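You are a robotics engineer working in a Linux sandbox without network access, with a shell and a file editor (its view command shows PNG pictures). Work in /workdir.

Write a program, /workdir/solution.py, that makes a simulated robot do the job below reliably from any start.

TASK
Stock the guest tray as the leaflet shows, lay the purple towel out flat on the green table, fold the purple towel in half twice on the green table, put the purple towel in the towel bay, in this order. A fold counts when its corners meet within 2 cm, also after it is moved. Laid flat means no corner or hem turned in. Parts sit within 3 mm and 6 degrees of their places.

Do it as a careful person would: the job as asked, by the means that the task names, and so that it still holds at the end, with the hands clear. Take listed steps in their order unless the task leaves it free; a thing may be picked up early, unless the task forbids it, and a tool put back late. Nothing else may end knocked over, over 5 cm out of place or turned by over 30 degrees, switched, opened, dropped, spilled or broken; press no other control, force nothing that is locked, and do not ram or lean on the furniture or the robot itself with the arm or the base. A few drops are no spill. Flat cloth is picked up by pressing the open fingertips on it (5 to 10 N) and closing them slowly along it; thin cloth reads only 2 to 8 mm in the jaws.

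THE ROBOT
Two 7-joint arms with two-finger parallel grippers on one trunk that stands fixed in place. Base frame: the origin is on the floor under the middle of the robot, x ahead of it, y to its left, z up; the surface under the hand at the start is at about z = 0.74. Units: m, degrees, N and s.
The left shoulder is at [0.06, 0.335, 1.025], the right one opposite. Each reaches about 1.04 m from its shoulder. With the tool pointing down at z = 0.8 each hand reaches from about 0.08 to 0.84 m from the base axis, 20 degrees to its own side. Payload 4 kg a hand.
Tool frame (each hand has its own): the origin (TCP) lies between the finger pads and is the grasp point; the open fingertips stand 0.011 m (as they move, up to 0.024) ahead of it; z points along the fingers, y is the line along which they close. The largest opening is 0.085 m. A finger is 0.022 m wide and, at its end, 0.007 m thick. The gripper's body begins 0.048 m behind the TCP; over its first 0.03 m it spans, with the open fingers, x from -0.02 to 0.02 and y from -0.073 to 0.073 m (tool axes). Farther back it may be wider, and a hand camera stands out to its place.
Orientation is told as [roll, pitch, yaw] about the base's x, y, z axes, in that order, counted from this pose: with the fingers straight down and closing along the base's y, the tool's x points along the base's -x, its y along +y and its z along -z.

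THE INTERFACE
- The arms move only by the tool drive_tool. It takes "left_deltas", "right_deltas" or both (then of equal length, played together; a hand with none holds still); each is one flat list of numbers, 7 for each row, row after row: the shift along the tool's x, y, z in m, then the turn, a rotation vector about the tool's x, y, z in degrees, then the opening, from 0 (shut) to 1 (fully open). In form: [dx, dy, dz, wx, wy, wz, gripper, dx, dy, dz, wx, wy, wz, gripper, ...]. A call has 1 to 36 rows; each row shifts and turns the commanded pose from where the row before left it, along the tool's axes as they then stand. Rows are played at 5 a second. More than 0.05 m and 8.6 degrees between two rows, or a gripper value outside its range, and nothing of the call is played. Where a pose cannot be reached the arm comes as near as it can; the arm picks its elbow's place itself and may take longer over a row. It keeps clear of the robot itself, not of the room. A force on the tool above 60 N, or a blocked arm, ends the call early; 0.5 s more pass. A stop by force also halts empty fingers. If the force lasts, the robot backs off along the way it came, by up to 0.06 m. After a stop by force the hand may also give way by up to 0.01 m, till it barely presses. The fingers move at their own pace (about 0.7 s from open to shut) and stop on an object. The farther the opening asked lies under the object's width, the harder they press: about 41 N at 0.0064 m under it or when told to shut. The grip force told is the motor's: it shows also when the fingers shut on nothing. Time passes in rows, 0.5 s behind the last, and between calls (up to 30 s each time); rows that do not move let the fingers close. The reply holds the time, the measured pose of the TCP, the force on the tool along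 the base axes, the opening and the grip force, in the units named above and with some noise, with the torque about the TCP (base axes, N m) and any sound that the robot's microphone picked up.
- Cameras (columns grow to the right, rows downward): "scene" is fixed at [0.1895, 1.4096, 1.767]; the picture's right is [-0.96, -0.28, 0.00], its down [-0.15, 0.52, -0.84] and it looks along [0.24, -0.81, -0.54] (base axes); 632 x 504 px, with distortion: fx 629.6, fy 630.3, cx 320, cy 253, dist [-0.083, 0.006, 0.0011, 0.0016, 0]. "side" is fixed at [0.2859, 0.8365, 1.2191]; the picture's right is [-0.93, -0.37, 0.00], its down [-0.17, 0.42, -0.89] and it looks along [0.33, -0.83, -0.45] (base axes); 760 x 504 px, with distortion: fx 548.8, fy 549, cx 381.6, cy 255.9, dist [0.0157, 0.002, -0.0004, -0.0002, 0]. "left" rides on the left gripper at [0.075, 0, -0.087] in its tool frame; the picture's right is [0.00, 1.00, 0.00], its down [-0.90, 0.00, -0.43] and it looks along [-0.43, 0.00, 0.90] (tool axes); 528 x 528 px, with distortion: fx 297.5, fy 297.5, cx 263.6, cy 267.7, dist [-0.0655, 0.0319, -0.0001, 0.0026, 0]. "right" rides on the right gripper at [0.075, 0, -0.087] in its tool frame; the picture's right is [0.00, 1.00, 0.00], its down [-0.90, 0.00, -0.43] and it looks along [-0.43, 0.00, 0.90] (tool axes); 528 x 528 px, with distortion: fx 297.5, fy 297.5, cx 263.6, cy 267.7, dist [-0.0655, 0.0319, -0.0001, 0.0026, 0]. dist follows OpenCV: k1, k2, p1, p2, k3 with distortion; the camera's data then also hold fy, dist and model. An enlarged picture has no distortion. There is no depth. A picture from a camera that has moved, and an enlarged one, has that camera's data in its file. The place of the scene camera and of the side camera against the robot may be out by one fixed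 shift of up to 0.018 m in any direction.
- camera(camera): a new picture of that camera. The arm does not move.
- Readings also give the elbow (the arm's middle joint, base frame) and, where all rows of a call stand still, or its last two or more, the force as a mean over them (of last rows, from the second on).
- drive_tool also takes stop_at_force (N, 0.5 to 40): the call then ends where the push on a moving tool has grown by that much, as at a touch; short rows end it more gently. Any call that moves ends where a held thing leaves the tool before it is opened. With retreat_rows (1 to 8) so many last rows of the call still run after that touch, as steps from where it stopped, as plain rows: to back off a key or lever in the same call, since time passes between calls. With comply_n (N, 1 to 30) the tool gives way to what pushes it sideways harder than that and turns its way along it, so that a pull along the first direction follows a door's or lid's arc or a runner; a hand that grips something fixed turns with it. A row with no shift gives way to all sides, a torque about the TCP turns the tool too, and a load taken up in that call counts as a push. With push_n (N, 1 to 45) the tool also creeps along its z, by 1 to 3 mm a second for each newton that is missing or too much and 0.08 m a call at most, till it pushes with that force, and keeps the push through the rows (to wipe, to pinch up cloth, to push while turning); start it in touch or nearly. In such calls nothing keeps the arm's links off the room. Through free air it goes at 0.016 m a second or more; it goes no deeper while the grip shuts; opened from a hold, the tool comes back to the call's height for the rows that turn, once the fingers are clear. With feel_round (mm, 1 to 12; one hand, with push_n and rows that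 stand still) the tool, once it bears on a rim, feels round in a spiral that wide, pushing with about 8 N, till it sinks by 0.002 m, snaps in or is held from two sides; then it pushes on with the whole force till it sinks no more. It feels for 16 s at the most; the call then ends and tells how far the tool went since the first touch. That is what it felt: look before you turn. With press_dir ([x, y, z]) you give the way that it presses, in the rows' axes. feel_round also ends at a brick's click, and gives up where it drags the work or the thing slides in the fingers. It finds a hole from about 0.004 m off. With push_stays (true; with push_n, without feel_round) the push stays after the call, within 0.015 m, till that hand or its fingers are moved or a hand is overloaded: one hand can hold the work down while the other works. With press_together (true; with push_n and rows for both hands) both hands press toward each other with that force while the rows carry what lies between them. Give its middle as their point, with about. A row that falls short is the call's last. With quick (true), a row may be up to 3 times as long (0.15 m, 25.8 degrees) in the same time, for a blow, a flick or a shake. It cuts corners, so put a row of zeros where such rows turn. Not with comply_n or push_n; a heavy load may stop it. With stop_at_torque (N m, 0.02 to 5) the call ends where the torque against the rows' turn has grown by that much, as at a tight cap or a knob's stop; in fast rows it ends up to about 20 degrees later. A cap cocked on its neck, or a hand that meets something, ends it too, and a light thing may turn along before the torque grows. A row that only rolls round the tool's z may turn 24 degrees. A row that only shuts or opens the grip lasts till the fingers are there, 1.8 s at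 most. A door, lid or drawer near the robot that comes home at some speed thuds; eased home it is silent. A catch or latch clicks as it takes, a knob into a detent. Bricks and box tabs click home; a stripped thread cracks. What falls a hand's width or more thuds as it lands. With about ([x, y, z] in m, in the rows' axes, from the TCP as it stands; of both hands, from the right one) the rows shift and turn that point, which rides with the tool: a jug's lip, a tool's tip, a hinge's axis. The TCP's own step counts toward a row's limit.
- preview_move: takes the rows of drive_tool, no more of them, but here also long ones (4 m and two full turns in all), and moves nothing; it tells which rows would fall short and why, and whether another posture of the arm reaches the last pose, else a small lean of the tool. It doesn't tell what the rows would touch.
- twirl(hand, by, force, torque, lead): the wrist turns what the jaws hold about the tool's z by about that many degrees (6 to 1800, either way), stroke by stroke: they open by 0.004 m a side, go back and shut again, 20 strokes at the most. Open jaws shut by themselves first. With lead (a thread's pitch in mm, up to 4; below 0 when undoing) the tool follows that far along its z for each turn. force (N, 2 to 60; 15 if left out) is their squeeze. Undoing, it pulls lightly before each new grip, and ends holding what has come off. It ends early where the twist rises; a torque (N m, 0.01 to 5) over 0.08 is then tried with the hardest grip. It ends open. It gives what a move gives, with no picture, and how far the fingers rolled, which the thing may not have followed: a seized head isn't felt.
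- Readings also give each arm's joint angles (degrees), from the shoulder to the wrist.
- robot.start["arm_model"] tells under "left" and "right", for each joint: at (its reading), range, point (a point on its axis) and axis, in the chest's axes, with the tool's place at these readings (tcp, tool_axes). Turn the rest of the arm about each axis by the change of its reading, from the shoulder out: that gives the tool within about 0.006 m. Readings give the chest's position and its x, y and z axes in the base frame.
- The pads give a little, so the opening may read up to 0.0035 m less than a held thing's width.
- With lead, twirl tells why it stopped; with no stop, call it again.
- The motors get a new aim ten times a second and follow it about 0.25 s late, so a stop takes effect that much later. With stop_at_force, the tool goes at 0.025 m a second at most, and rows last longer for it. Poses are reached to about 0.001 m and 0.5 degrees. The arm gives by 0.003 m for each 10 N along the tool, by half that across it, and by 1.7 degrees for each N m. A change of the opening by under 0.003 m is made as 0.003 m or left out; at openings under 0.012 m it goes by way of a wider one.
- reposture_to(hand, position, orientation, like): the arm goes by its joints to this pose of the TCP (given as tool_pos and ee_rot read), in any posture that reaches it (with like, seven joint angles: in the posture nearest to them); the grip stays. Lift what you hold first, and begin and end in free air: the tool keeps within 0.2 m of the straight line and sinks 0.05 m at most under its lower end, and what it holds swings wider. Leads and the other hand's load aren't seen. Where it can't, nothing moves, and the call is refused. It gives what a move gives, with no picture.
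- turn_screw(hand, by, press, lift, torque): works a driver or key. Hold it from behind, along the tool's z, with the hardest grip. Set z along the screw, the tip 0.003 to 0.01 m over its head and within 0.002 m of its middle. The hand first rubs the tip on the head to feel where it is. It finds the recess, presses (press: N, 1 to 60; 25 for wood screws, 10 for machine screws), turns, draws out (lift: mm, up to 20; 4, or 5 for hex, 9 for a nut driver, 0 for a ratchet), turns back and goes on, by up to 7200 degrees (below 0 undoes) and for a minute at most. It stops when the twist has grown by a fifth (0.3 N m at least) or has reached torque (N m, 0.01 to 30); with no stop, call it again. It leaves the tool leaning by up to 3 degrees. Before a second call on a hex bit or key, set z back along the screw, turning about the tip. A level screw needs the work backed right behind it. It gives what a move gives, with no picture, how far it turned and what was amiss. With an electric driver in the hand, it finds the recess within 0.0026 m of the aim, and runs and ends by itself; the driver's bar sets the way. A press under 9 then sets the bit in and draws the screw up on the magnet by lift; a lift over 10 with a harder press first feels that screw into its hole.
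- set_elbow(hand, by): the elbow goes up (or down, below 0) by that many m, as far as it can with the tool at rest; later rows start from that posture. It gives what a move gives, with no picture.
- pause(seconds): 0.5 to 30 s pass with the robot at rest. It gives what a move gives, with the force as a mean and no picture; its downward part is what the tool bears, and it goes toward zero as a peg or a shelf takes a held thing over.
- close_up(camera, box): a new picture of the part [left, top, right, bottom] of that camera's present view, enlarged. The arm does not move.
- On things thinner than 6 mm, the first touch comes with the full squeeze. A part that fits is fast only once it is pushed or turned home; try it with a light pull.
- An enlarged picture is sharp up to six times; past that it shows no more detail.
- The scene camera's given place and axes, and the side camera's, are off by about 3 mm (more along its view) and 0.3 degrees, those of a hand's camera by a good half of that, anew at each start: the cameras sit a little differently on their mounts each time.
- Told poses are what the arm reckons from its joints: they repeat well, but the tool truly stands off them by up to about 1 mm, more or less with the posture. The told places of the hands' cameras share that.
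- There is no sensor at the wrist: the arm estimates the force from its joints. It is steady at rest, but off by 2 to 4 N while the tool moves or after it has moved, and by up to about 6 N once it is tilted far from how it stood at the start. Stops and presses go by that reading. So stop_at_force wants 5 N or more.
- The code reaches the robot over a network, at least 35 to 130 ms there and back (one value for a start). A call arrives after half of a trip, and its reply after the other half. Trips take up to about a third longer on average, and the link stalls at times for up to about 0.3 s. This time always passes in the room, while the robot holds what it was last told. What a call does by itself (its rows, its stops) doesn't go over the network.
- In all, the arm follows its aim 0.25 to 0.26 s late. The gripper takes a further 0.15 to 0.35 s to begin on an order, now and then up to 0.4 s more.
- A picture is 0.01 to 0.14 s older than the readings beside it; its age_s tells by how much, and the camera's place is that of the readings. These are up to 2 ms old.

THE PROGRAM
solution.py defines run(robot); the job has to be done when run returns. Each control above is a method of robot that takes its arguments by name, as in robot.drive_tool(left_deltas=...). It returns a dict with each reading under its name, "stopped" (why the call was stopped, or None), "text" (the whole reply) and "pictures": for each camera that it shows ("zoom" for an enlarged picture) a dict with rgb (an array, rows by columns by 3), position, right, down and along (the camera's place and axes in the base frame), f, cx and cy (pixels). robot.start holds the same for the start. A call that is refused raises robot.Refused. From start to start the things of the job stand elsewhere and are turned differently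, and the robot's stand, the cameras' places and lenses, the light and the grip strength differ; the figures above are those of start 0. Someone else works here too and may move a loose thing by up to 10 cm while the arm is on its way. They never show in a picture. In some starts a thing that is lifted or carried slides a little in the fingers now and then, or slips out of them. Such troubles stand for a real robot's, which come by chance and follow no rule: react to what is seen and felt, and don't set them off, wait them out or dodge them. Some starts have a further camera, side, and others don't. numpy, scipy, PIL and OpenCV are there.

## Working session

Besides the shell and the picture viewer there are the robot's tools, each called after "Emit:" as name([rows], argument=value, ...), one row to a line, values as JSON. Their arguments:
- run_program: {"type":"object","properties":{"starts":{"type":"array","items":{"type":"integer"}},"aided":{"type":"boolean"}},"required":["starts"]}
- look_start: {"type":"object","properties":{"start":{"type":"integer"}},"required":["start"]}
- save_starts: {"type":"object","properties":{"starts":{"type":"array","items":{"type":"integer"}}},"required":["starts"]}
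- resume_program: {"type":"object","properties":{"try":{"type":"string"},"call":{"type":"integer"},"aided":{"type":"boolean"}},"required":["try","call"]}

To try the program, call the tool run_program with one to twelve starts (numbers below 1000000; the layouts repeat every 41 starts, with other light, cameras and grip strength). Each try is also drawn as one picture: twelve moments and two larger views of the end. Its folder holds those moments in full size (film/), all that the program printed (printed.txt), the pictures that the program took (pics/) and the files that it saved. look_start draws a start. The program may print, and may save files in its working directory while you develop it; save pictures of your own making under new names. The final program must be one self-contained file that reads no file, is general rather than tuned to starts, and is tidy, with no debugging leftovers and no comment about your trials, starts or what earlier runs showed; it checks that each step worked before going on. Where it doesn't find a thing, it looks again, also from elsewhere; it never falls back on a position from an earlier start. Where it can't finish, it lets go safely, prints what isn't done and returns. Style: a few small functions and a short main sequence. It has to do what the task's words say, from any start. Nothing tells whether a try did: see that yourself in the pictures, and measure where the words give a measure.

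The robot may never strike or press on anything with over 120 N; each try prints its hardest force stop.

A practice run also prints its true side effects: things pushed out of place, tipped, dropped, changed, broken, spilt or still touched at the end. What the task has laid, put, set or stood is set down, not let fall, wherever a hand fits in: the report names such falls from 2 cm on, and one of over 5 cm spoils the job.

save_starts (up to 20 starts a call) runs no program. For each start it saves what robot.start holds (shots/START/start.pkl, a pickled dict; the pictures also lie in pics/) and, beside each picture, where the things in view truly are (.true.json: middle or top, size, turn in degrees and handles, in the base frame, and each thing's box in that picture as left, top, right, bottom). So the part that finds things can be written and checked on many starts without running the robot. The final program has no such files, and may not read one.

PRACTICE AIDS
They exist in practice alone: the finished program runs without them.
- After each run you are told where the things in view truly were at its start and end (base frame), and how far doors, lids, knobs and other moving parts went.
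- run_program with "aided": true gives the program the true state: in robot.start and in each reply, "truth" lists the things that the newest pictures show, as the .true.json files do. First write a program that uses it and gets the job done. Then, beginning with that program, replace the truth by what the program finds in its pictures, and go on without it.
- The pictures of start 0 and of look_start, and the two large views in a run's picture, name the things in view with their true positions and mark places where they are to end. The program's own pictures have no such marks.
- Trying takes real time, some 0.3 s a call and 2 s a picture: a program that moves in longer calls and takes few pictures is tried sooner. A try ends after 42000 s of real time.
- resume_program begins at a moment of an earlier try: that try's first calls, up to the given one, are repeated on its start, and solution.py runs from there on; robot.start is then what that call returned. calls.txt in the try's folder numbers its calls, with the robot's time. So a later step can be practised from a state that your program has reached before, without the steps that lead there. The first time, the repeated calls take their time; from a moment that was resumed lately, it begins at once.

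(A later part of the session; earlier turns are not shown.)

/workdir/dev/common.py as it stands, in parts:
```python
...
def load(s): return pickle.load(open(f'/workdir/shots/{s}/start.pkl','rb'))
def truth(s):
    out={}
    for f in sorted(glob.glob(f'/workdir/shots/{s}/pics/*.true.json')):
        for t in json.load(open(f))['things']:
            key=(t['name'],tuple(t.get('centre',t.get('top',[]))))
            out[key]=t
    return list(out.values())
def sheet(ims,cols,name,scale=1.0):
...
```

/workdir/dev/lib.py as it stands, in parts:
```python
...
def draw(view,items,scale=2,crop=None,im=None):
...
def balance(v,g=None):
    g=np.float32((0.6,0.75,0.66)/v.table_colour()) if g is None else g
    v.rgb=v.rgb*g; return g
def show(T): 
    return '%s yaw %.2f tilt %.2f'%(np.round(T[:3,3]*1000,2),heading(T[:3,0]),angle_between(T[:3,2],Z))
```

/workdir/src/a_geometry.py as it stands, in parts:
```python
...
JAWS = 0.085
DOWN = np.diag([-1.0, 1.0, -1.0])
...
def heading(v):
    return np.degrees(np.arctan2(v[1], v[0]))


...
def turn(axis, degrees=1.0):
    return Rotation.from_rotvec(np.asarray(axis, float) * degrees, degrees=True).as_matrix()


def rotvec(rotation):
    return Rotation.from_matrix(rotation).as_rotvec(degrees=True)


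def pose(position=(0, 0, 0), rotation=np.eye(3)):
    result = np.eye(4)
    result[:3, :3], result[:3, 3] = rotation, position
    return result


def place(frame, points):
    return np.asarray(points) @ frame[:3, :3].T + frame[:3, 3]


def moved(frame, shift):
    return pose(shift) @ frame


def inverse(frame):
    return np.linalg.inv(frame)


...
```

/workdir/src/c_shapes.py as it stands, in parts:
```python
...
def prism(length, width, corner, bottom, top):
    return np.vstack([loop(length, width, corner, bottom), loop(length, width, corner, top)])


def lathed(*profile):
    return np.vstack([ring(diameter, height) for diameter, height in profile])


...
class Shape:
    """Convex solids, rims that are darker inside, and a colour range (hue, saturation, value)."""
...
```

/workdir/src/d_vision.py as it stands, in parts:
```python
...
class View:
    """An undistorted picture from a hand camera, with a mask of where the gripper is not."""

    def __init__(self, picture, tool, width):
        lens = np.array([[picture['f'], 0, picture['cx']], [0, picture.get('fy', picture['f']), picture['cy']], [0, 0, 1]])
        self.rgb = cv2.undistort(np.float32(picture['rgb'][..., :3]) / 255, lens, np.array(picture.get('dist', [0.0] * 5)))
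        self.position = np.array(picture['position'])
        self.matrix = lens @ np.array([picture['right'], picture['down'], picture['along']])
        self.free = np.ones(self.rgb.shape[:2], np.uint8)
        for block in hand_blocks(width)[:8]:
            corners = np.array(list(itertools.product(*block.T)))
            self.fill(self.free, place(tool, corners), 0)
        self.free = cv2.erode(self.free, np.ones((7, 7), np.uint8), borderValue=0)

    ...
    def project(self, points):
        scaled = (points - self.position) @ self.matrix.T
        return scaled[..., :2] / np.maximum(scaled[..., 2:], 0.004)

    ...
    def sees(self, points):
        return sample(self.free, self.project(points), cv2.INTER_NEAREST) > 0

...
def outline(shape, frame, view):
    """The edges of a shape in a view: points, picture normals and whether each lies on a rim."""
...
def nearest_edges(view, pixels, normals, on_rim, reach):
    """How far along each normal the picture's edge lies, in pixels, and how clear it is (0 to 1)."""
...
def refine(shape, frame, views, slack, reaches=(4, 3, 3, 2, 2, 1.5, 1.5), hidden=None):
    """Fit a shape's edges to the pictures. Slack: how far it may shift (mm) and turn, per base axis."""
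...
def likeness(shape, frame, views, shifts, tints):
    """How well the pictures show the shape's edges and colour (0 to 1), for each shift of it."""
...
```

View /workdir/view/a.png

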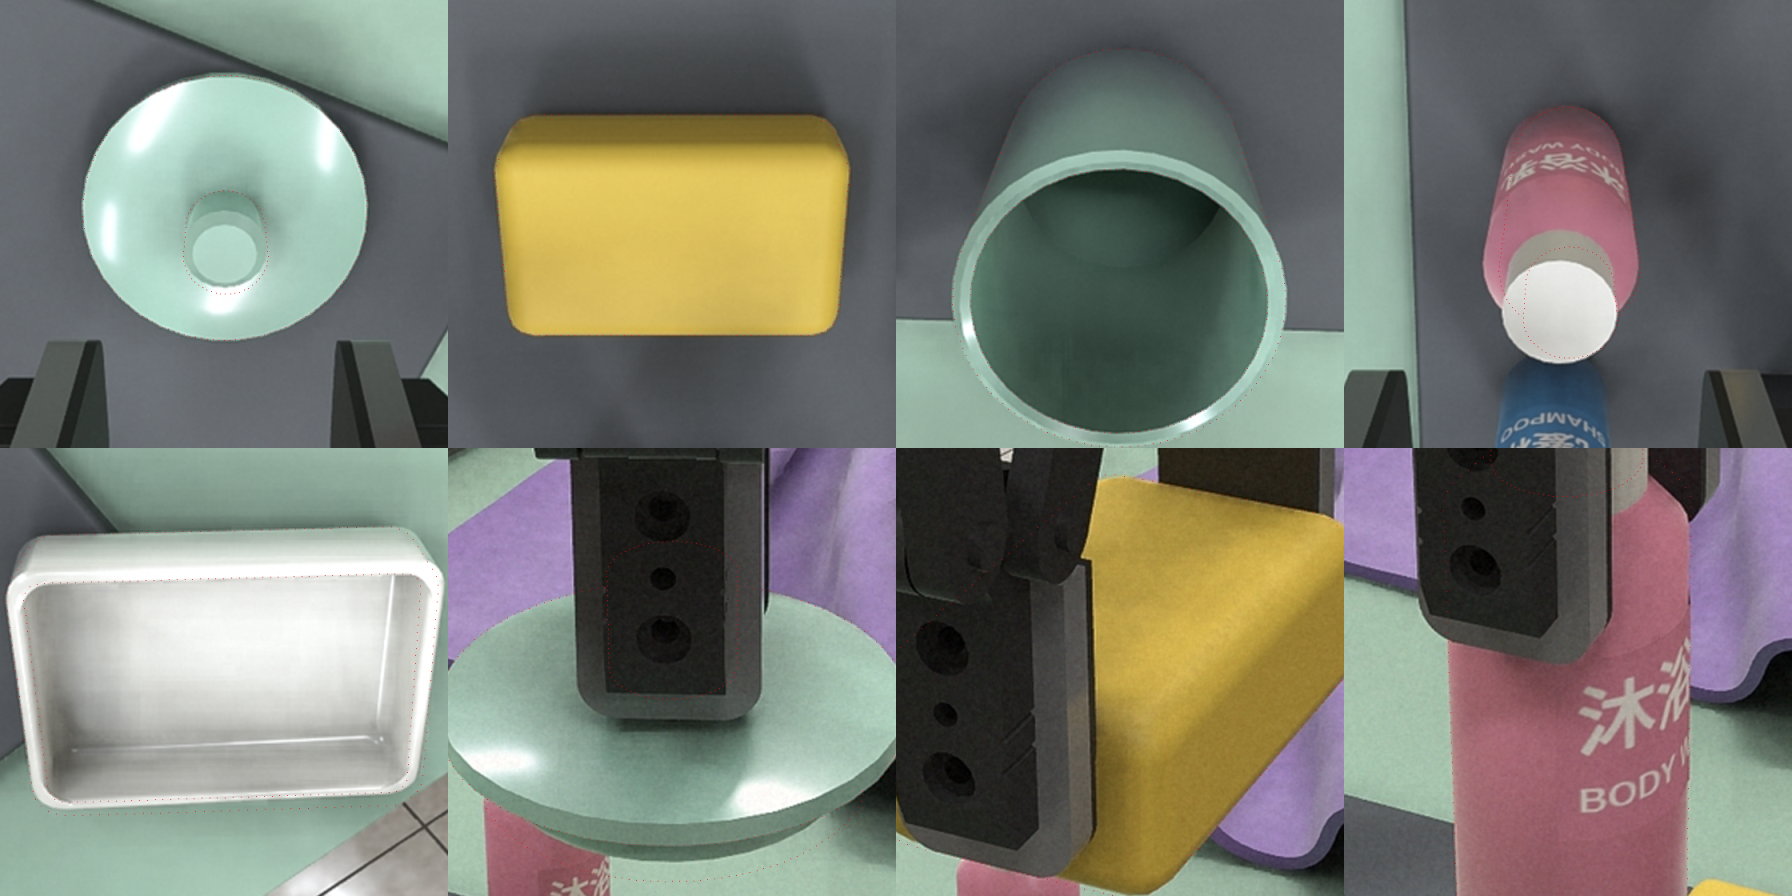

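```bash
cd /workdir; cat > dev/t4.py <<'E'
from lib import *
from scipy.optimize import least_squares
d=pickle.load(open('runs/012_start0/e8.pkl','rb'))
tr={t['name']:t for t in truth(0)}
def polys(S,T,v):
    out=[]
    for s in S.solids: out.append(cv2.convexHull(np.float32(v.project(place(T,s))*100)))
    for s in S.rims: out.append(np.float32(v.project(place(T,s))*100)[:,None])
    return out
def mv(T,S,x): 
    m=place(T,S.middle); return pose(m+x[:3]/1000,turn(x[3:]))@pose(-m)@T
def fitshape(make,p0,sig,data,iters=7):
    p=np.array(p0,float); Ts=[T for v,T,sl in data]
    for it in range(iters):
        S=make(p); obs=[]
        for (v,_,sl),T in zip(data,Ts):
            P,N,R=outline(S,T,v); uv=v.project(P); off,w=nearest_edges(v,uv,N,R,[6,5,4,3,3,2,2][it]); w=w*v.sees(P); k=w>0.2
            pl=polys(S,T,v); idx=[int(np.argmin([abs(cv2.pointPolygonTest(c,tuple(q*100),True)) for c in pl])) for q in uv[k]]
            obs.append(((uv+N*off[:,None])[k],idx))
        def res(x):
            S=make(x[:len(p)]); r=[(x[:len(p)]-p0)/sig]
            for i,((v,_,sl),T,(q,idx)) in enumerate(zip(data,Ts,obs)):
                y=x[len(p)+6*i:len(p)+6*i+6]; pl=polys(S,mv(T,S,y),v)
                r.append([cv2.pointPolygonTest(pl[j],tuple(a*100),True)/100 for a,j in zip(q,idx)]); r.append(y/sl)
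            return np.concatenate(r)
        x0=np.r_[p,np.zeros(6*len(data))]
        jac=lambda x:np.array([(res(x+e*.03)-res(x-e*.03))/.06 for e in np.eye(len(x))]).T
        s=least_squares(res,x0,jac,loss='cauchy',f_scale=.7,max_nfev=6)
        p=s.x[:len(p)]; Ts=[mv(T,make(p),s.x[len(p)+6*i:len(p)+6*i+6]) for i,T in enumerate(Ts)]
    print(p.round(2),[show(T) for T in Ts]); return make(p),Ts
def data(name,S,z,w,R=np.eye(3)):
    t=tr[name]; out=[]
    p=d[name+' top']; v=View(p,pose(*p['pose']),w+0.024); T=pose(t['centre'],R@turn(Z,t['yaw']))@pose(-S.middle)
    sh=np.array([(x,y,0) for x in np.arange(-.006,.006,.0003) for y in np.arange(-.006,.006,.0003)])
    T=moved(T,sh[likeness(S,T,[v],sh,[np.ones_like(v.free,'f')]).argmax()]); out.append((v,T,np.array([5,5,.05,.05,.05,1]) if R[2,2]==1 else np.array([5,5,.1,1,1,1])))
    p=d[name+' side']; tool=pose(*p['pose']); v=View(p,pose((5,5,5)),JAWS); v.free[cv2.dilate(np.uint8(v.rgb.max(-1)<.3),np.ones((9,9)))>0]=0
    T=pose(tool[:3,3]+Z*(0.747-z),turn(Z,heading(tool[:3,1])))
    sh=np.array([(x,0,zz) for x in np.arange(-.024,.024,.0004) for zz in np.arange(-.024,.024,.0004)])
    T=moved(T,sh[likeness(S,T,[v],sh,[np.ones_like(v.free,'f')]).argmax()]); out.append((v,T,np.array([5,.3,5,.3,.3,.3])))
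    return out
ims=[]
def go(name,S,z,w,make,p0,sig,R=np.eye(3)):
    D=data(name,make(p0),z,w,R); S,Ts=fitshape(make,np.array(p0,float),np.array(sig),D)
    for (v,_,_),T in zip(D,Ts): ims.append(draw(v,[(S,T)],3,(place(T,S.middle),150 if len(ims)%2==0 else 170)))
go('green cup lid',LID,.787,.008,lambda p:Shape([lathed((p[0],0),(48,p[1])),lathed((p[2],p[1]),(p[2],p[1]+p[3]),(16,p[4])),lathed((p[5],p[4]),(p[5],26),(p[6],28))],[],None,0),[46,6,57,2.5,15,15,13],[3,2,1,1,1,1,2])
go('body wash bottle',PINK_BOTTLE,.832,.016,lambda p:Shape([lathed((p[0]-2,0),(p[0],1),(p[0],p[1]),(p[2],p[3])),lathed((p[2],p[3]),(p[2],86))],[],None,0),[29.6,64,19.5,73],[.5,3,2,3])
sheet(ims,4,'view/a.png',0.5)
E
python3 dev/t4.py
```

```text
[45.44  7.05 58.89  1.53 12.59 15.01 12.94] ['[407.06 391.28 747.23] yaw 3.14 tilt 0.03', '[ 419.11  541.93 1016.92] yaw 110.00 tilt 1.76']
[30.66 65.33 20.23 71.45] ['[569.35 285.92 747.05] yaw -89.33 tilt 0.27', '[421.58 539.34 967.47] yaw 90.08 tilt 0.56']
```

View /workdir/view/a.png

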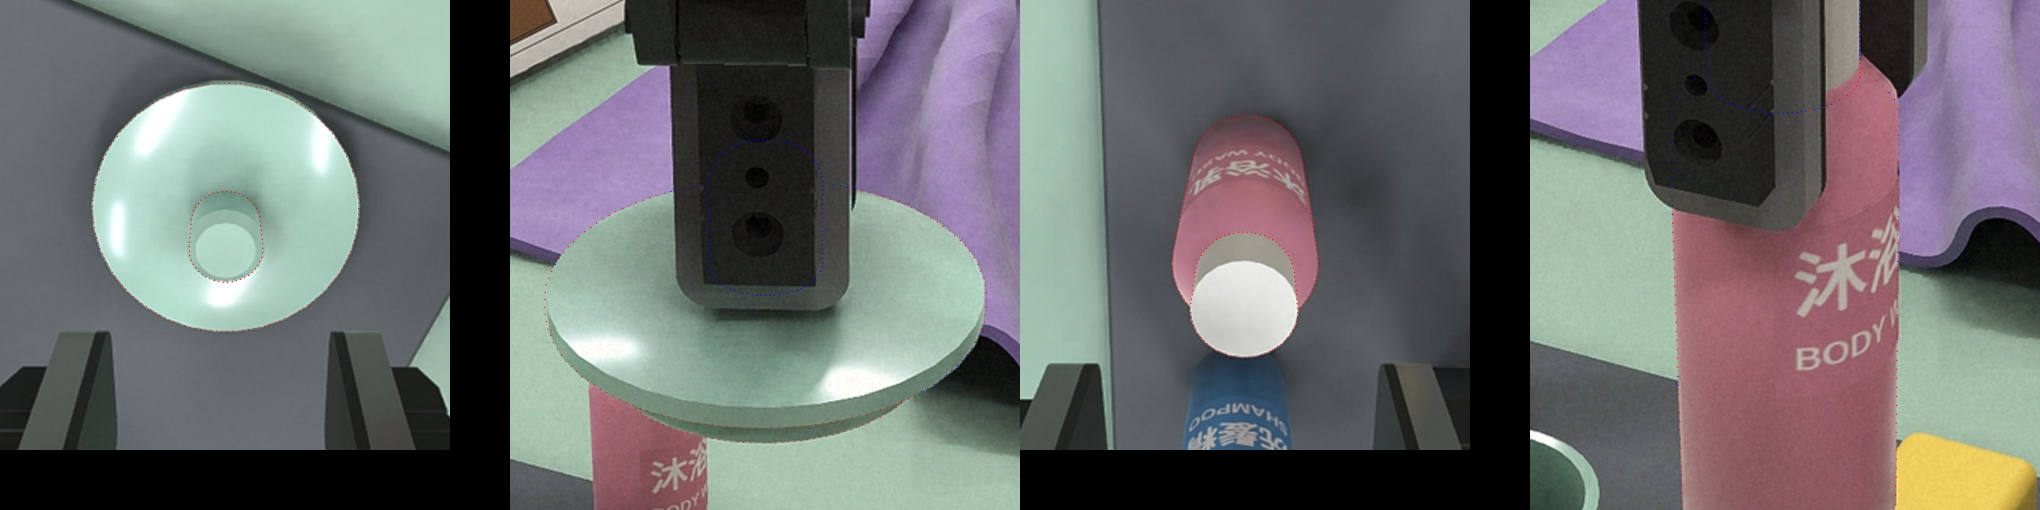

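```bash
cd /workdir; cat > dev/t5.py <<'E'
from lib import *
def toolof(d,h): return pose(d[h+'_tool_pos'],Rotation.from_euler('xyz',d[h+'_ee_rot'],degrees=True).as_matrix()@DOWN)
def finger(s,t=11,a=42.6,b=49.2,c=11,L=37.5): return np.array([(x,s*y,z) for x in(-c,c) for y in (a,b) for z in(t,t-L)])/1000
F=Shape([finger(1),finger(-1)],[],None,0)
ims=[]
for s in (0,5):
  for h in('left','right'):
    d=load(s); p=d['pictures'][h]; T=toolof(d,h); v=View(p,T,JAWS); v.free[:]=1; v.rgb=v.rgb**0.6
    print(place(inverse(T),v.position)*1000)
    ims.append(draw(v,[(F,T)],3)[900:1400,230:1350])
sheet(ims,2,'view/a.png',0.85)
E
python3 dev/t5.py
```

```text
[ 75.848   -1.4    -87.1325]
[ 75.9533   0.8532 -87.7662]
[ 74.    1.8 -87.2]
[ 74.1015  -0.6169 -88.1012]
```

View /workdir/view/a.png

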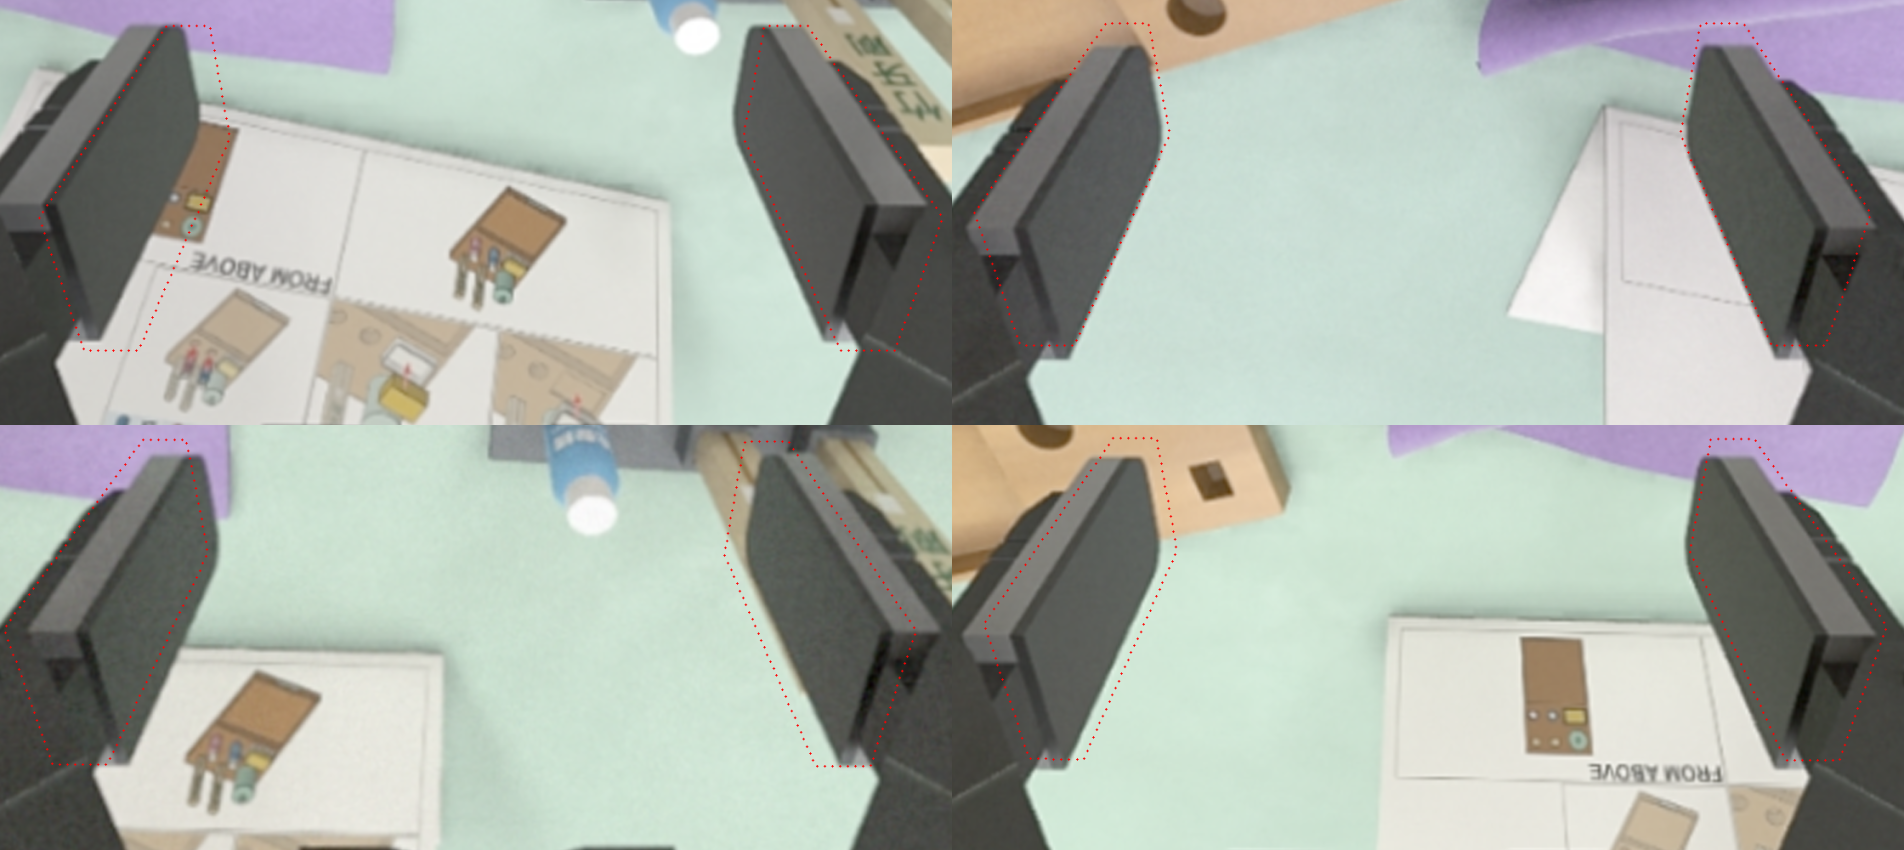

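```bash
cd /workdir; python3 - <<'E'
s=open('src/d_vision.py').read()
s=s.replace("def __init__(self, picture, tool, width):","def __init__(self, picture, tool, width, mount):")
s=s.replace("self.position = np.array(picture['position'])","self.position = place(tool, mount)")
open('src/d_vision.py','w').write(s)
E
cat > dev/t5.py <<'E'
from lib import *
def toolof(d,h): return pose(d[h+'_tool_pos'],Rotation.from_euler('xyz',d[h+'_ee_rot'],degrees=True).as_matrix()@DOWN)
def pads(w=85.2,t=11,th=6.6,r=3.5,c=22,L=37.5):
    return Shape([prism(c,L,r,w/2,w/2+th)[:,[0,2,1]]*(1,s,1)+(0,0,(t-L/2)/1000) for s in(1,-1)],[],((0,360),(0,1),(0,0.3)),0)
M=np.array([.075,0,-.087])
def cal(v,T,F):
    sh=np.array([(x,y,0) for x in np.arange(-.007,.007,.0003) for y in np.arange(-.007,.007,.0003)])@T[:3,:3].T
    v.free[:]=1; v.rgb=np.clip(v.rgb,0.3,0.45)
    sc=likeness(F,T,[v],sh,[np.ones_like(v.free,'f')]); T2=moved(T,sh[sc.argmax()])
    T2=refine(F,T2,[v],(5,5,5,.05,.05,.05)); return T2,sc.max()
if __name__=='__main__':
  for kw in [dict(),dict(r=4.5),dict(r=2.5),dict(th=7.2),dict(th=6)]:
    F=pads(**kw); out=[]; ims=[]
    for s in range(0,52,1 if not kw else 4):
      for h in('left','right'):
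        d=load(s); p=d['pictures'][h]; T=toolof(d,h); v=View(p,T,JAWS,M); raw=v.rgb
        T2,sc=cal(v,T,F); out.append([*place(inverse(T),T2[:3,3])*1000,likeness(F,T2,[v],np.zeros((1,3)),[np.ones_like(v.free,'f')])[0]])
        if s in(0,5) : v.rgb=raw**.6; ims.append(draw(v,[(F,T2)],3)[900:1400,230:1350])
    out=np.array(out); print(kw,out.mean(0),out.std(0),out.min(0),out.max(0),out[:2])
    if not kw: sheet(ims,2,'view/a.png',0.85)
E
python3 dev/t5.py
```

```text
{} [ 0.323  -0.1179 -0.4116  0.4453] [1.3153 1.1061 1.1751 0.062 ] [-2.8639 -2.3333 -3.0227  0.2667] [3.5421 3.0238 2.3562 0.6105] [[ 2.4868 -1.7405 -1.6912  0.4613]
 [-1.1416 -0.9569 -1.4013  0.4544]]
{'r': 4.5} [ 0.3166 -0.0367 -0.4012  0.4463] [1.2957 1.102  1.1256 0.0627] [-1.9488 -1.7491 -2.6337  0.3052] [3.3932 2.7181 1.4376 0.5632] [[ 2.4681 -1.7491 -1.6134  0.4584]
 [-1.1827 -0.9567 -1.5383  0.463 ]]
{'r': 2.5} [ 0.0921 -0.1491 -0.3002  0.4249] [1.2002 1.0131 0.9744 0.0405] [-2.2294 -1.8463 -1.7361  0.3237] [2.5707 1.5485 1.4533 0.5521] [[ 2.5707 -1.7687 -1.5988  0.4302]
 [-1.1141 -0.9695 -1.1067  0.4309]]
{'th': 7.2} [ 0.2099 -0.0932 -0.411   0.4034] [1.4447 1.1169 0.9261 0.042 ] [-3.8873 -1.7608 -1.7303  0.2853] [2.955  2.4954 1.2142 0.4833] [[ 2.5702 -1.7608 -1.6952  0.4302]
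 [-1.1302 -0.958  -1.4175  0.4407]]
{'th': 6} [ 0.3127 -0.097  -0.379   0.4633] [1.0861 1.1379 1.086  0.0522] [-1.5088 -1.8574 -2.5412  0.3108] [2.7747 2.929  2.002  0.5662] [[ 2.7747 -1.8248 -1.6569  0.4603]
 [-1.124  -0.9678 -1.3752  0.4611]]
```

View /workdir/view/a.png

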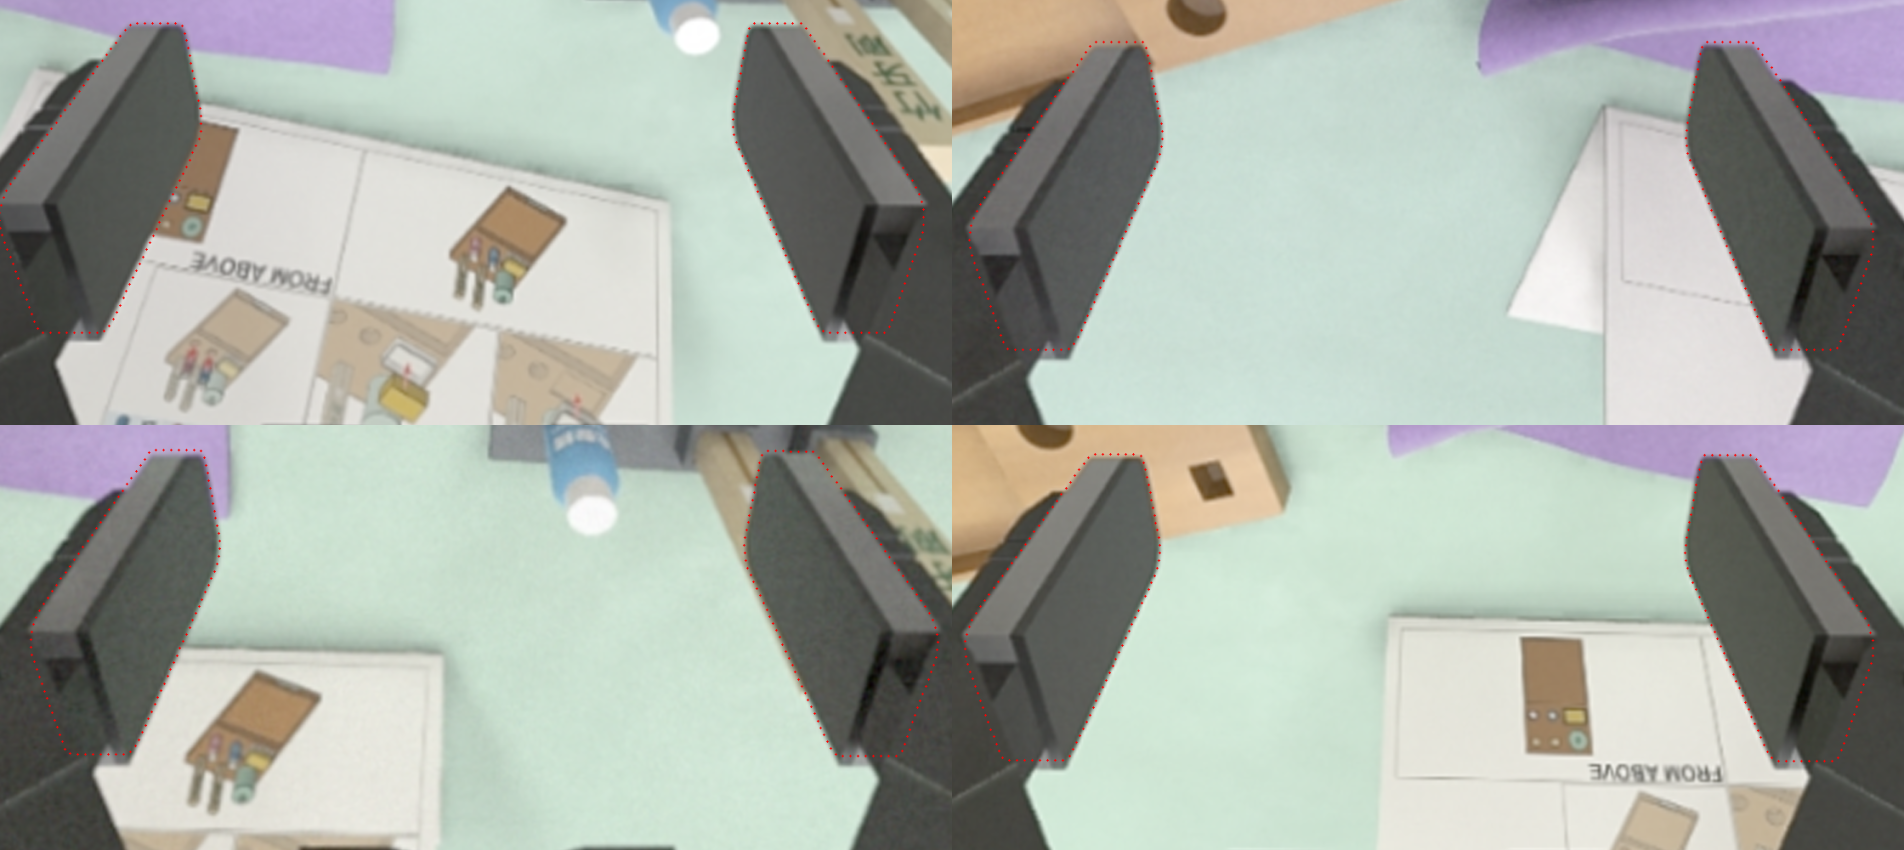

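```bash
cd /workdir; cat > dev/t6.py <<'E'
from lib import *
from scipy.optimize import least_squares
from t5 import toolof,M
def pads(p):
    w,t,th,r,c,dx=p; L=37.5
    return Shape([prism(c,L,r,w/2,w/2+th)[:,[0,2,1]]*(1,s,1)+(dx/1000,0,(t-L/2)/1000) for s in(1,-1)],[],None,0)
p0=np.array([85.2,11,6.6,4.4,22,0]); D=[]
def prep(p,T,F):
    v=View(p,T,JAWS,M); v.free[:]=1; raw=v.rgb; dark=np.float32(raw.max(-1)<0.36)
    sh=np.array([(x,y,0) for x in np.arange(-.007,.007,.0003) for y in np.arange(-.007,.007,.0003)])@T[:3,:3].T
    v.rgb=np.clip(raw,0.3,0.6); sc=likeness(F,T,[v],sh,[np.ones_like(dark)]); T2=moved(T,sh[sc.argmax()])
    return v,refine(F,T2,[v],(5,5,5,.05,.05,.05))
for s in range(0,52,2):
  for h in('left','right'):
    d=load(s); T=toolof(d,h); v,T2=prep(d['pictures'][h],T,pads(p0)); D.append([v,T,T2]); v.__dict__.pop('edges'); v.tones; v.rgb=None
p=p0.copy()
for it in range(5):
    F=pads(p); obs=[]
    for e in D:
        v,T,T2=e; e[2]=T2=refine(F,T2,[v],(5,5,5,.05,.05,.05),(2,2,1.5))
        P,N,R=outline(F,T2,v); uv=v.project(P); off,w=nearest_edges(v,uv,N,R,2); L=place(inverse(T2),P); k=(w>0.6)&(L[:,2]>-0.02)
        obs.append(((uv+N*off[:,None])[k],L[k,1]<0))
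    def res(x,sh):
        F=pads(x); out=[]
        for (v,T,T2),(q,idx) in zip(D,obs):
            pl=[cv2.convexHull(np.float32(v.project(place(T2,s+sh))*100)) for s in F.solids]
            out.append(np.array([cv2.pointPolygonTest(pl[int(j)],tuple(a*100),True)/100 for a,j in zip(q,idx)]))
        return out
    r0=res(p,0); Jp=[res(p+e*.05,0) for e in np.eye(6)]; Js=[res(p,e*.00005) for e in np.eye(3)]
    A=np.diag([.01,.01,.01,.01,.01,.01]); b=np.zeros(6); offs=np.array([place(inverse(T),T2[:3,3])*1000 for v,T,T2 in D]); G=0; g=0
    for i in range(len(D)):
        a=np.array([(j[i]-r0[i])/.05 for j in Jp]).T; c=np.array([(j[i]-r0[i])/.05 for j in Js]).T; w=1/(1+(r0[i]/.4)**2)**.5
        a,c,r=a*w[:,None],c*w[:,None],r0[i]*w; K=np.linalg.pinv(c); Pm=np.eye(len(r))-c@K
        A+=a.T@Pm@a; b-=a.T@Pm@r; G=G-K@a/len(D); g=g-K@r/len(D)
    A+=1e4*G.T@G; b-=1e4*G.T@(g+offs.mean(0)); p=p+np.linalg.solve(A,b); p[3]=min(p[3],6)
    print(p,offs.mean(0),offs.std(0),np.median(abs(np.concatenate(r0))),offs[:2])
d=pickle.load(open('runs/005_start0/e1.pkl','rb')); g=None
for q in d[:12]:
    if q['hand']!='right' or q['f']>300: continue
    T=pose(*q['pose']); v,T2=prep(q,T,pads(p)); off=place(inverse(T),T2[:3,3]); v=View(q,T,JAWS,M-off); g=balance(v,g)
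    print(off*1000,show(refine(TRAY,pose((0.596,-0.404,0.74),turn(Z,20)),[v],(10,10,10,.3,.3,3),(8,6,4,3,3,2,2,1.5,1.5))), rotvec(T[:3,:3].T@np.array([q['right'],q['down'],q['along']]).T))
E
python3 dev/t6.py
```

```text
[83.1991  8.4569  6.3356  4.6118 21.2869  2.1218] [ 0.3331 -0.1249 -0.3948] [1.4514 0.97   1.304 ] 0.22353956470637631 [[ 2.4295 -1.7889 -1.5299]
 [-1.3623 -0.959  -1.3368]]
[82.1962  7.3718  6.1985  4.782  21.0154  3.0222] [-0.0132 -0.1128 -0.0063] [1.4462 0.9571 1.318 ] 0.14235749590065816 [[ 2.1153 -1.7908 -1.1273]
 [-1.7329 -0.9595 -0.7877]]
[80.5962 16.26    6.0625  4.7509 20.5972  4.4227] [-0.0197 -0.1093  0.0163] [1.4359 0.9493 1.3531] 0.13640071494617212 [[ 2.0977 -1.776  -1.1136]
 [-1.7207 -0.9535 -0.7358]]
[74.4087  8.4004  5.2462  6.     19.4399 10.0784] [ 0.0057 -0.1027 -0.419 ] [1.4123 0.9292 1.4005] 0.16016478057783246 [[ 2.044  -1.7276 -1.7815]
 [-1.6467 -0.9175 -1.1046]]
[  69.2628 -104.3096    6.2216    3.2143   16.4676   13.7055] [-0.0125 -0.0933 -0.8628] [1.3092 0.8592 1.4526] 0.15271561637977904 [[ 1.8973 -1.6131 -2.2505]
 [-1.5461 -0.8404 -1.1106]]
[ 6.5 -4.3  0. ] [ 598.11 -402.28  739.1 ] yaw 19.58 tilt 0.07 [-19.9654 -19.9713  88.368 ]
[ 5.9 -3.7  0. ] [ 598.19 -410.41  739.47] yaw 19.65 tilt 0.18 [-19.9569 -20.0213  88.301 ]
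[ 6.2 -3.7  0. ] [ 593.01 -404.09  738.96] yaw 19.57 tilt 0.03 [-20.1021 -20.021   88.3036]
[-7. -7. -0.] [ 589.99 -409.4   740.35] yaw 19.65 tilt 0.27 [-20.0607 -19.9396  88.3263]
```

```bash
cd /workdir; sed -i 's/A=np.diag(\[.01,.01,.01,.01,.01,.01\])/A=np.diag([1e9,1,1,1,1,1.])/; s/for it in range(5)/for it in range(4)/' dev/t6.py; python3 dev/t6.py
```

```text
[85.2    10.7463  6.4944  4.6997 21.8001  0.3678] [ 0.3331 -0.1249 -0.3948] [1.4514 0.97   1.304 ] 0.22353956470637631 [[ 2.4295 -1.7889 -1.5299]
 [-1.3623 -0.959  -1.3368]]
[85.2    10.7933  6.4333  4.9227 21.7796  0.3888] [-0.016  -0.1157 -0.0403] [1.4774 0.9787 1.322 ] 0.14656277920290967 [[ 2.1638 -1.8325 -1.1571]
 [-1.7733 -0.9839 -0.8137]]
[85.2    15.2714  6.4181  4.9897 21.7656  0.3857] [-0.0216 -0.1141 -0.0118] [1.4852 0.9829 1.3438] 0.13717522623111872 [[ 2.1774 -1.8368 -1.1453]
 [-1.7775 -0.989  -0.7453]]
[85.2    14.1562  6.2609  5.1348 21.9414  0.4924] [-0.0033 -0.1077 -0.4651] [1.4851 0.9789 1.4233] 0.15186621568784273 [[ 2.1976 -1.8448 -1.8685]
 [-1.7473 -0.966  -0.5695]]
[-1.7103 -0.9278 -1.391 ] [ 595.46 -403.88  738.22] yaw 19.63 tilt 0.31 [-19.9654 -19.9713  88.368 ]
[-1.776  -0.923  -4.3945] [ 595.44 -402.73  735.05] yaw 19.65 tilt 0.18 [-19.9569 -20.0213  88.301 ]
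[-5.3982  1.4688  0.6615] [ 599.72 -400.92  740.96] yaw 19.65 tilt 0.18 [-20.1021 -20.021   88.3036]
[-4.1751  0.405  -0.9786] [ 597.28 -406.32  739.35] yaw 19.64 tilt 0.27 [-20.0607 -19.9396  88.3263]
```

```bash
cd /workdir; cat > dev/t6.py <<'E'
from lib import *
from t5 import toolof,M
def pads(p):
    w,t,th,r,c,dx=p; L=37.5
    return Shape([prism(c,L,r,w/2,w/2+th)[:,[0,2,1]]*(1,s,1)+(dx/1000,0,(t-L/2)/1000) for s in(1,-1)],[],None,0)
F=pads([85.2,10.8,6.45,4.9,21.8,.39])
def prep(p,T,F):
    v=View(p,T,JAWS,M); v.free[:]=1; raw=v.rgb
    sh=np.array([(x,y,0) for x in np.arange(-.007,.007,.0003) for y in np.arange(-.007,.007,.0003)])@T[:3,:3].T
    v.rgb=np.clip(raw,0.3,0.6); sc=likeness(F,T,[v],sh,[np.ones_like(v.free,'f')]); T2=moved(T,sh[sc.argmax()])
    return place(inverse(T),refine(F,T2,[v],(5,5,5,.05,.05,.05))[:3,3])
d=pickle.load(open('runs/005_start0/e1.pkl','rb')); g=None
for q in d[:12]:
    if q['hand']!='right' or q['f']>300: continue
    T=pose(*q['pose']); off=prep(q,T,F); v=View(q,T,JAWS,M-off); g=balance(v,g)
    print(off*1000,show(refine(TRAY,pose((0.596,-0.404,0.74),turn(Z,20)),[v],(10,10,10,.3,.3,3),(8,6,4,3,3,2,2,1.5,1.5))))
for f in sorted(glob.glob('runs/013_*/survey.pkl')):
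    s=int(f.split('start')[1].split('/')[0]); P=pickle.load(open(f,'rb')); d=load(s)
    for h in('left','right'):
        o=[prep(d['pictures'][h],toolof(d,h),F)]+[prep(p,p['tool'],F) for p in P if p['hand']==h]
        line=f'{s} {h} '+' '.join(str((x*1000).round(1)) for x in o)
        if h=='right':
            t=[t for t in truth(s) if t['name']=='guest tray'][0]; T0=pose(np.array(t['centre'])-Z*.013,turn(Z,t['yaw']))
            p=P[3]
            for m in(M,M-np.median(o,0)):
                v=View(p,p['tool'],JAWS,m); balance(v); T=refine(TRAY,T0,[v],(10,10,10,.3,.3,3)); line+=' | tray err %s'%((T[:3,3]-T0[:3,3])*1000).round(1)
        print(line)
E
python3 dev/t6.py
```

```text
[-1.7244 -0.9412 -0.8585] [ 595.45 -403.87  738.75] yaw 19.63 tilt 0.31
[-1.7995 -0.9232 -1.0399] [ 595.44 -402.7   738.4 ] yaw 19.65 tilt 0.18
[-1.9571 -0.7645 -0.9495] [ 596.33 -403.21  739.34] yaw 19.65 tilt 0.18
[-1.8978 -0.716  -0.5925] [ 596.08 -404.08  739.73] yaw 19.64 tilt 0.27
1 left [ 0.8 -0.8 -1.8] [ 0.8 -0.8 -1.9] [ 0.8 -0.7 -1.8]
1 right [-0.1 -0.1  0.6] [-0.1 -0.1  0.7] [-0.1  0.2  0.9] | tray err [ 0.8 -0.2 -1. ] | tray err [ 0.7 -0.  -0.3]
11 left [-2.7  0.3  0.3] [-2.6  0.7  0.3] [-2.7  0.2  2.3]
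11 right [-0.7  0.3  1.9] [-0.7  0.3  1.8] [-0.6 -0.2  1.8] | tray err [-1.2  1.3 -1.5] | tray err [-1.9  1.3  0.3]
13 left [ 1.9 -1.2 -0. ] [ 1.9 -1.1 -0.5] [ 1.7 -1.3 -0.6]
13 right [-1.1 -0.1  1.1] [-1.3 -0.2  1.4] [-1.5 -0.1  1.5] | tray err [ 2.2 -1.2 -1.8] | tray err [ 1.1 -0.6 -0.5]
15 left [-1.9 -2.1 -0.1] [-1.6 -2.4 -0. ] [-2.1 -2.1 -0.2]
15 right [ 0.2 -2.4  0.4] [ 0.2 -2.3  0.5] [ 0.2 -2.3  0.6] | tray err [ 0.7 -4.1 -3.3] | tray err [ 1.6 -2.2 -2.6]
24 left [0.4 3.  0.4] [-2.6  1.6  1.4] [ 0.4  0.1 -0.2]
24 right [-2.2 -0.8 -1.3] [-2.3 -0.8 -1.4] [-2.1 -0.9 -1. ] | tray err [ 1.4 -1.9 -0.2] | tray err [-0.2 -0.3 -1.4]
26 left [-0.4 -0.5 -0.2] [-0.4 -0.5 -0.2] [-0.5 -0.7 -0.2]
26 right [-3.4 -1.   1.7] [-3.5 -1.   1.9] [-3.5 -0.8  1.9] | tray err [ 2.8 -2.8 -2.1] | tray err [ 0.  -0.4 -0.2]
3 left [ 0.8  0.1 -1.8] [ 0.8  0.1 -1.8] [ 0.8 -0.  -1.6]
3 right [-1.1 -0.9  0.5] [ 1.9  0.5 -1.4] [-1.1 -0.8  2.1] | tray err [-0.5 -1.8 -3.5] | tray err [-1.1 -0.6 -3. ]
30 left [ 1.4  0.3 -0.4] [-1.7 -1.1  0.3] [ 1.2 -2.6 -0.4]
30 right [ 2.1 -0.4 -0.6] [ 2.  -0.2 -0.5] [ 2.3 -0.6 -0.5] | tray err [-3.7 -1.6 -0.1] | tray err [-1.6 -2.  -0.7]
36 left [ 0.5  1.3 -0.9] [ 0.6  1.3 -0.2] [ 0.6  1.2 -0.3]
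36 right [ 0.   0.7 -0.1] [-0.   0.7 -0. ] [-0.1  0.8  0. ] | tray err [ 0.8 -0.   0.4] | tray err [ 0.5 -0.6  0.4]
39 left [-1.2 -0.9  0.1] [-1.1 -0.9  0.2] [-1.1 -1.   0.1]
39 right [-0.2  1.  -0.7] [-0.   1.1 -0.5] [-0.2  0.9 -0.5] | tray err [-0.1  1.7 -1.5] | tray err [-0.7  0.9 -2. ]
```

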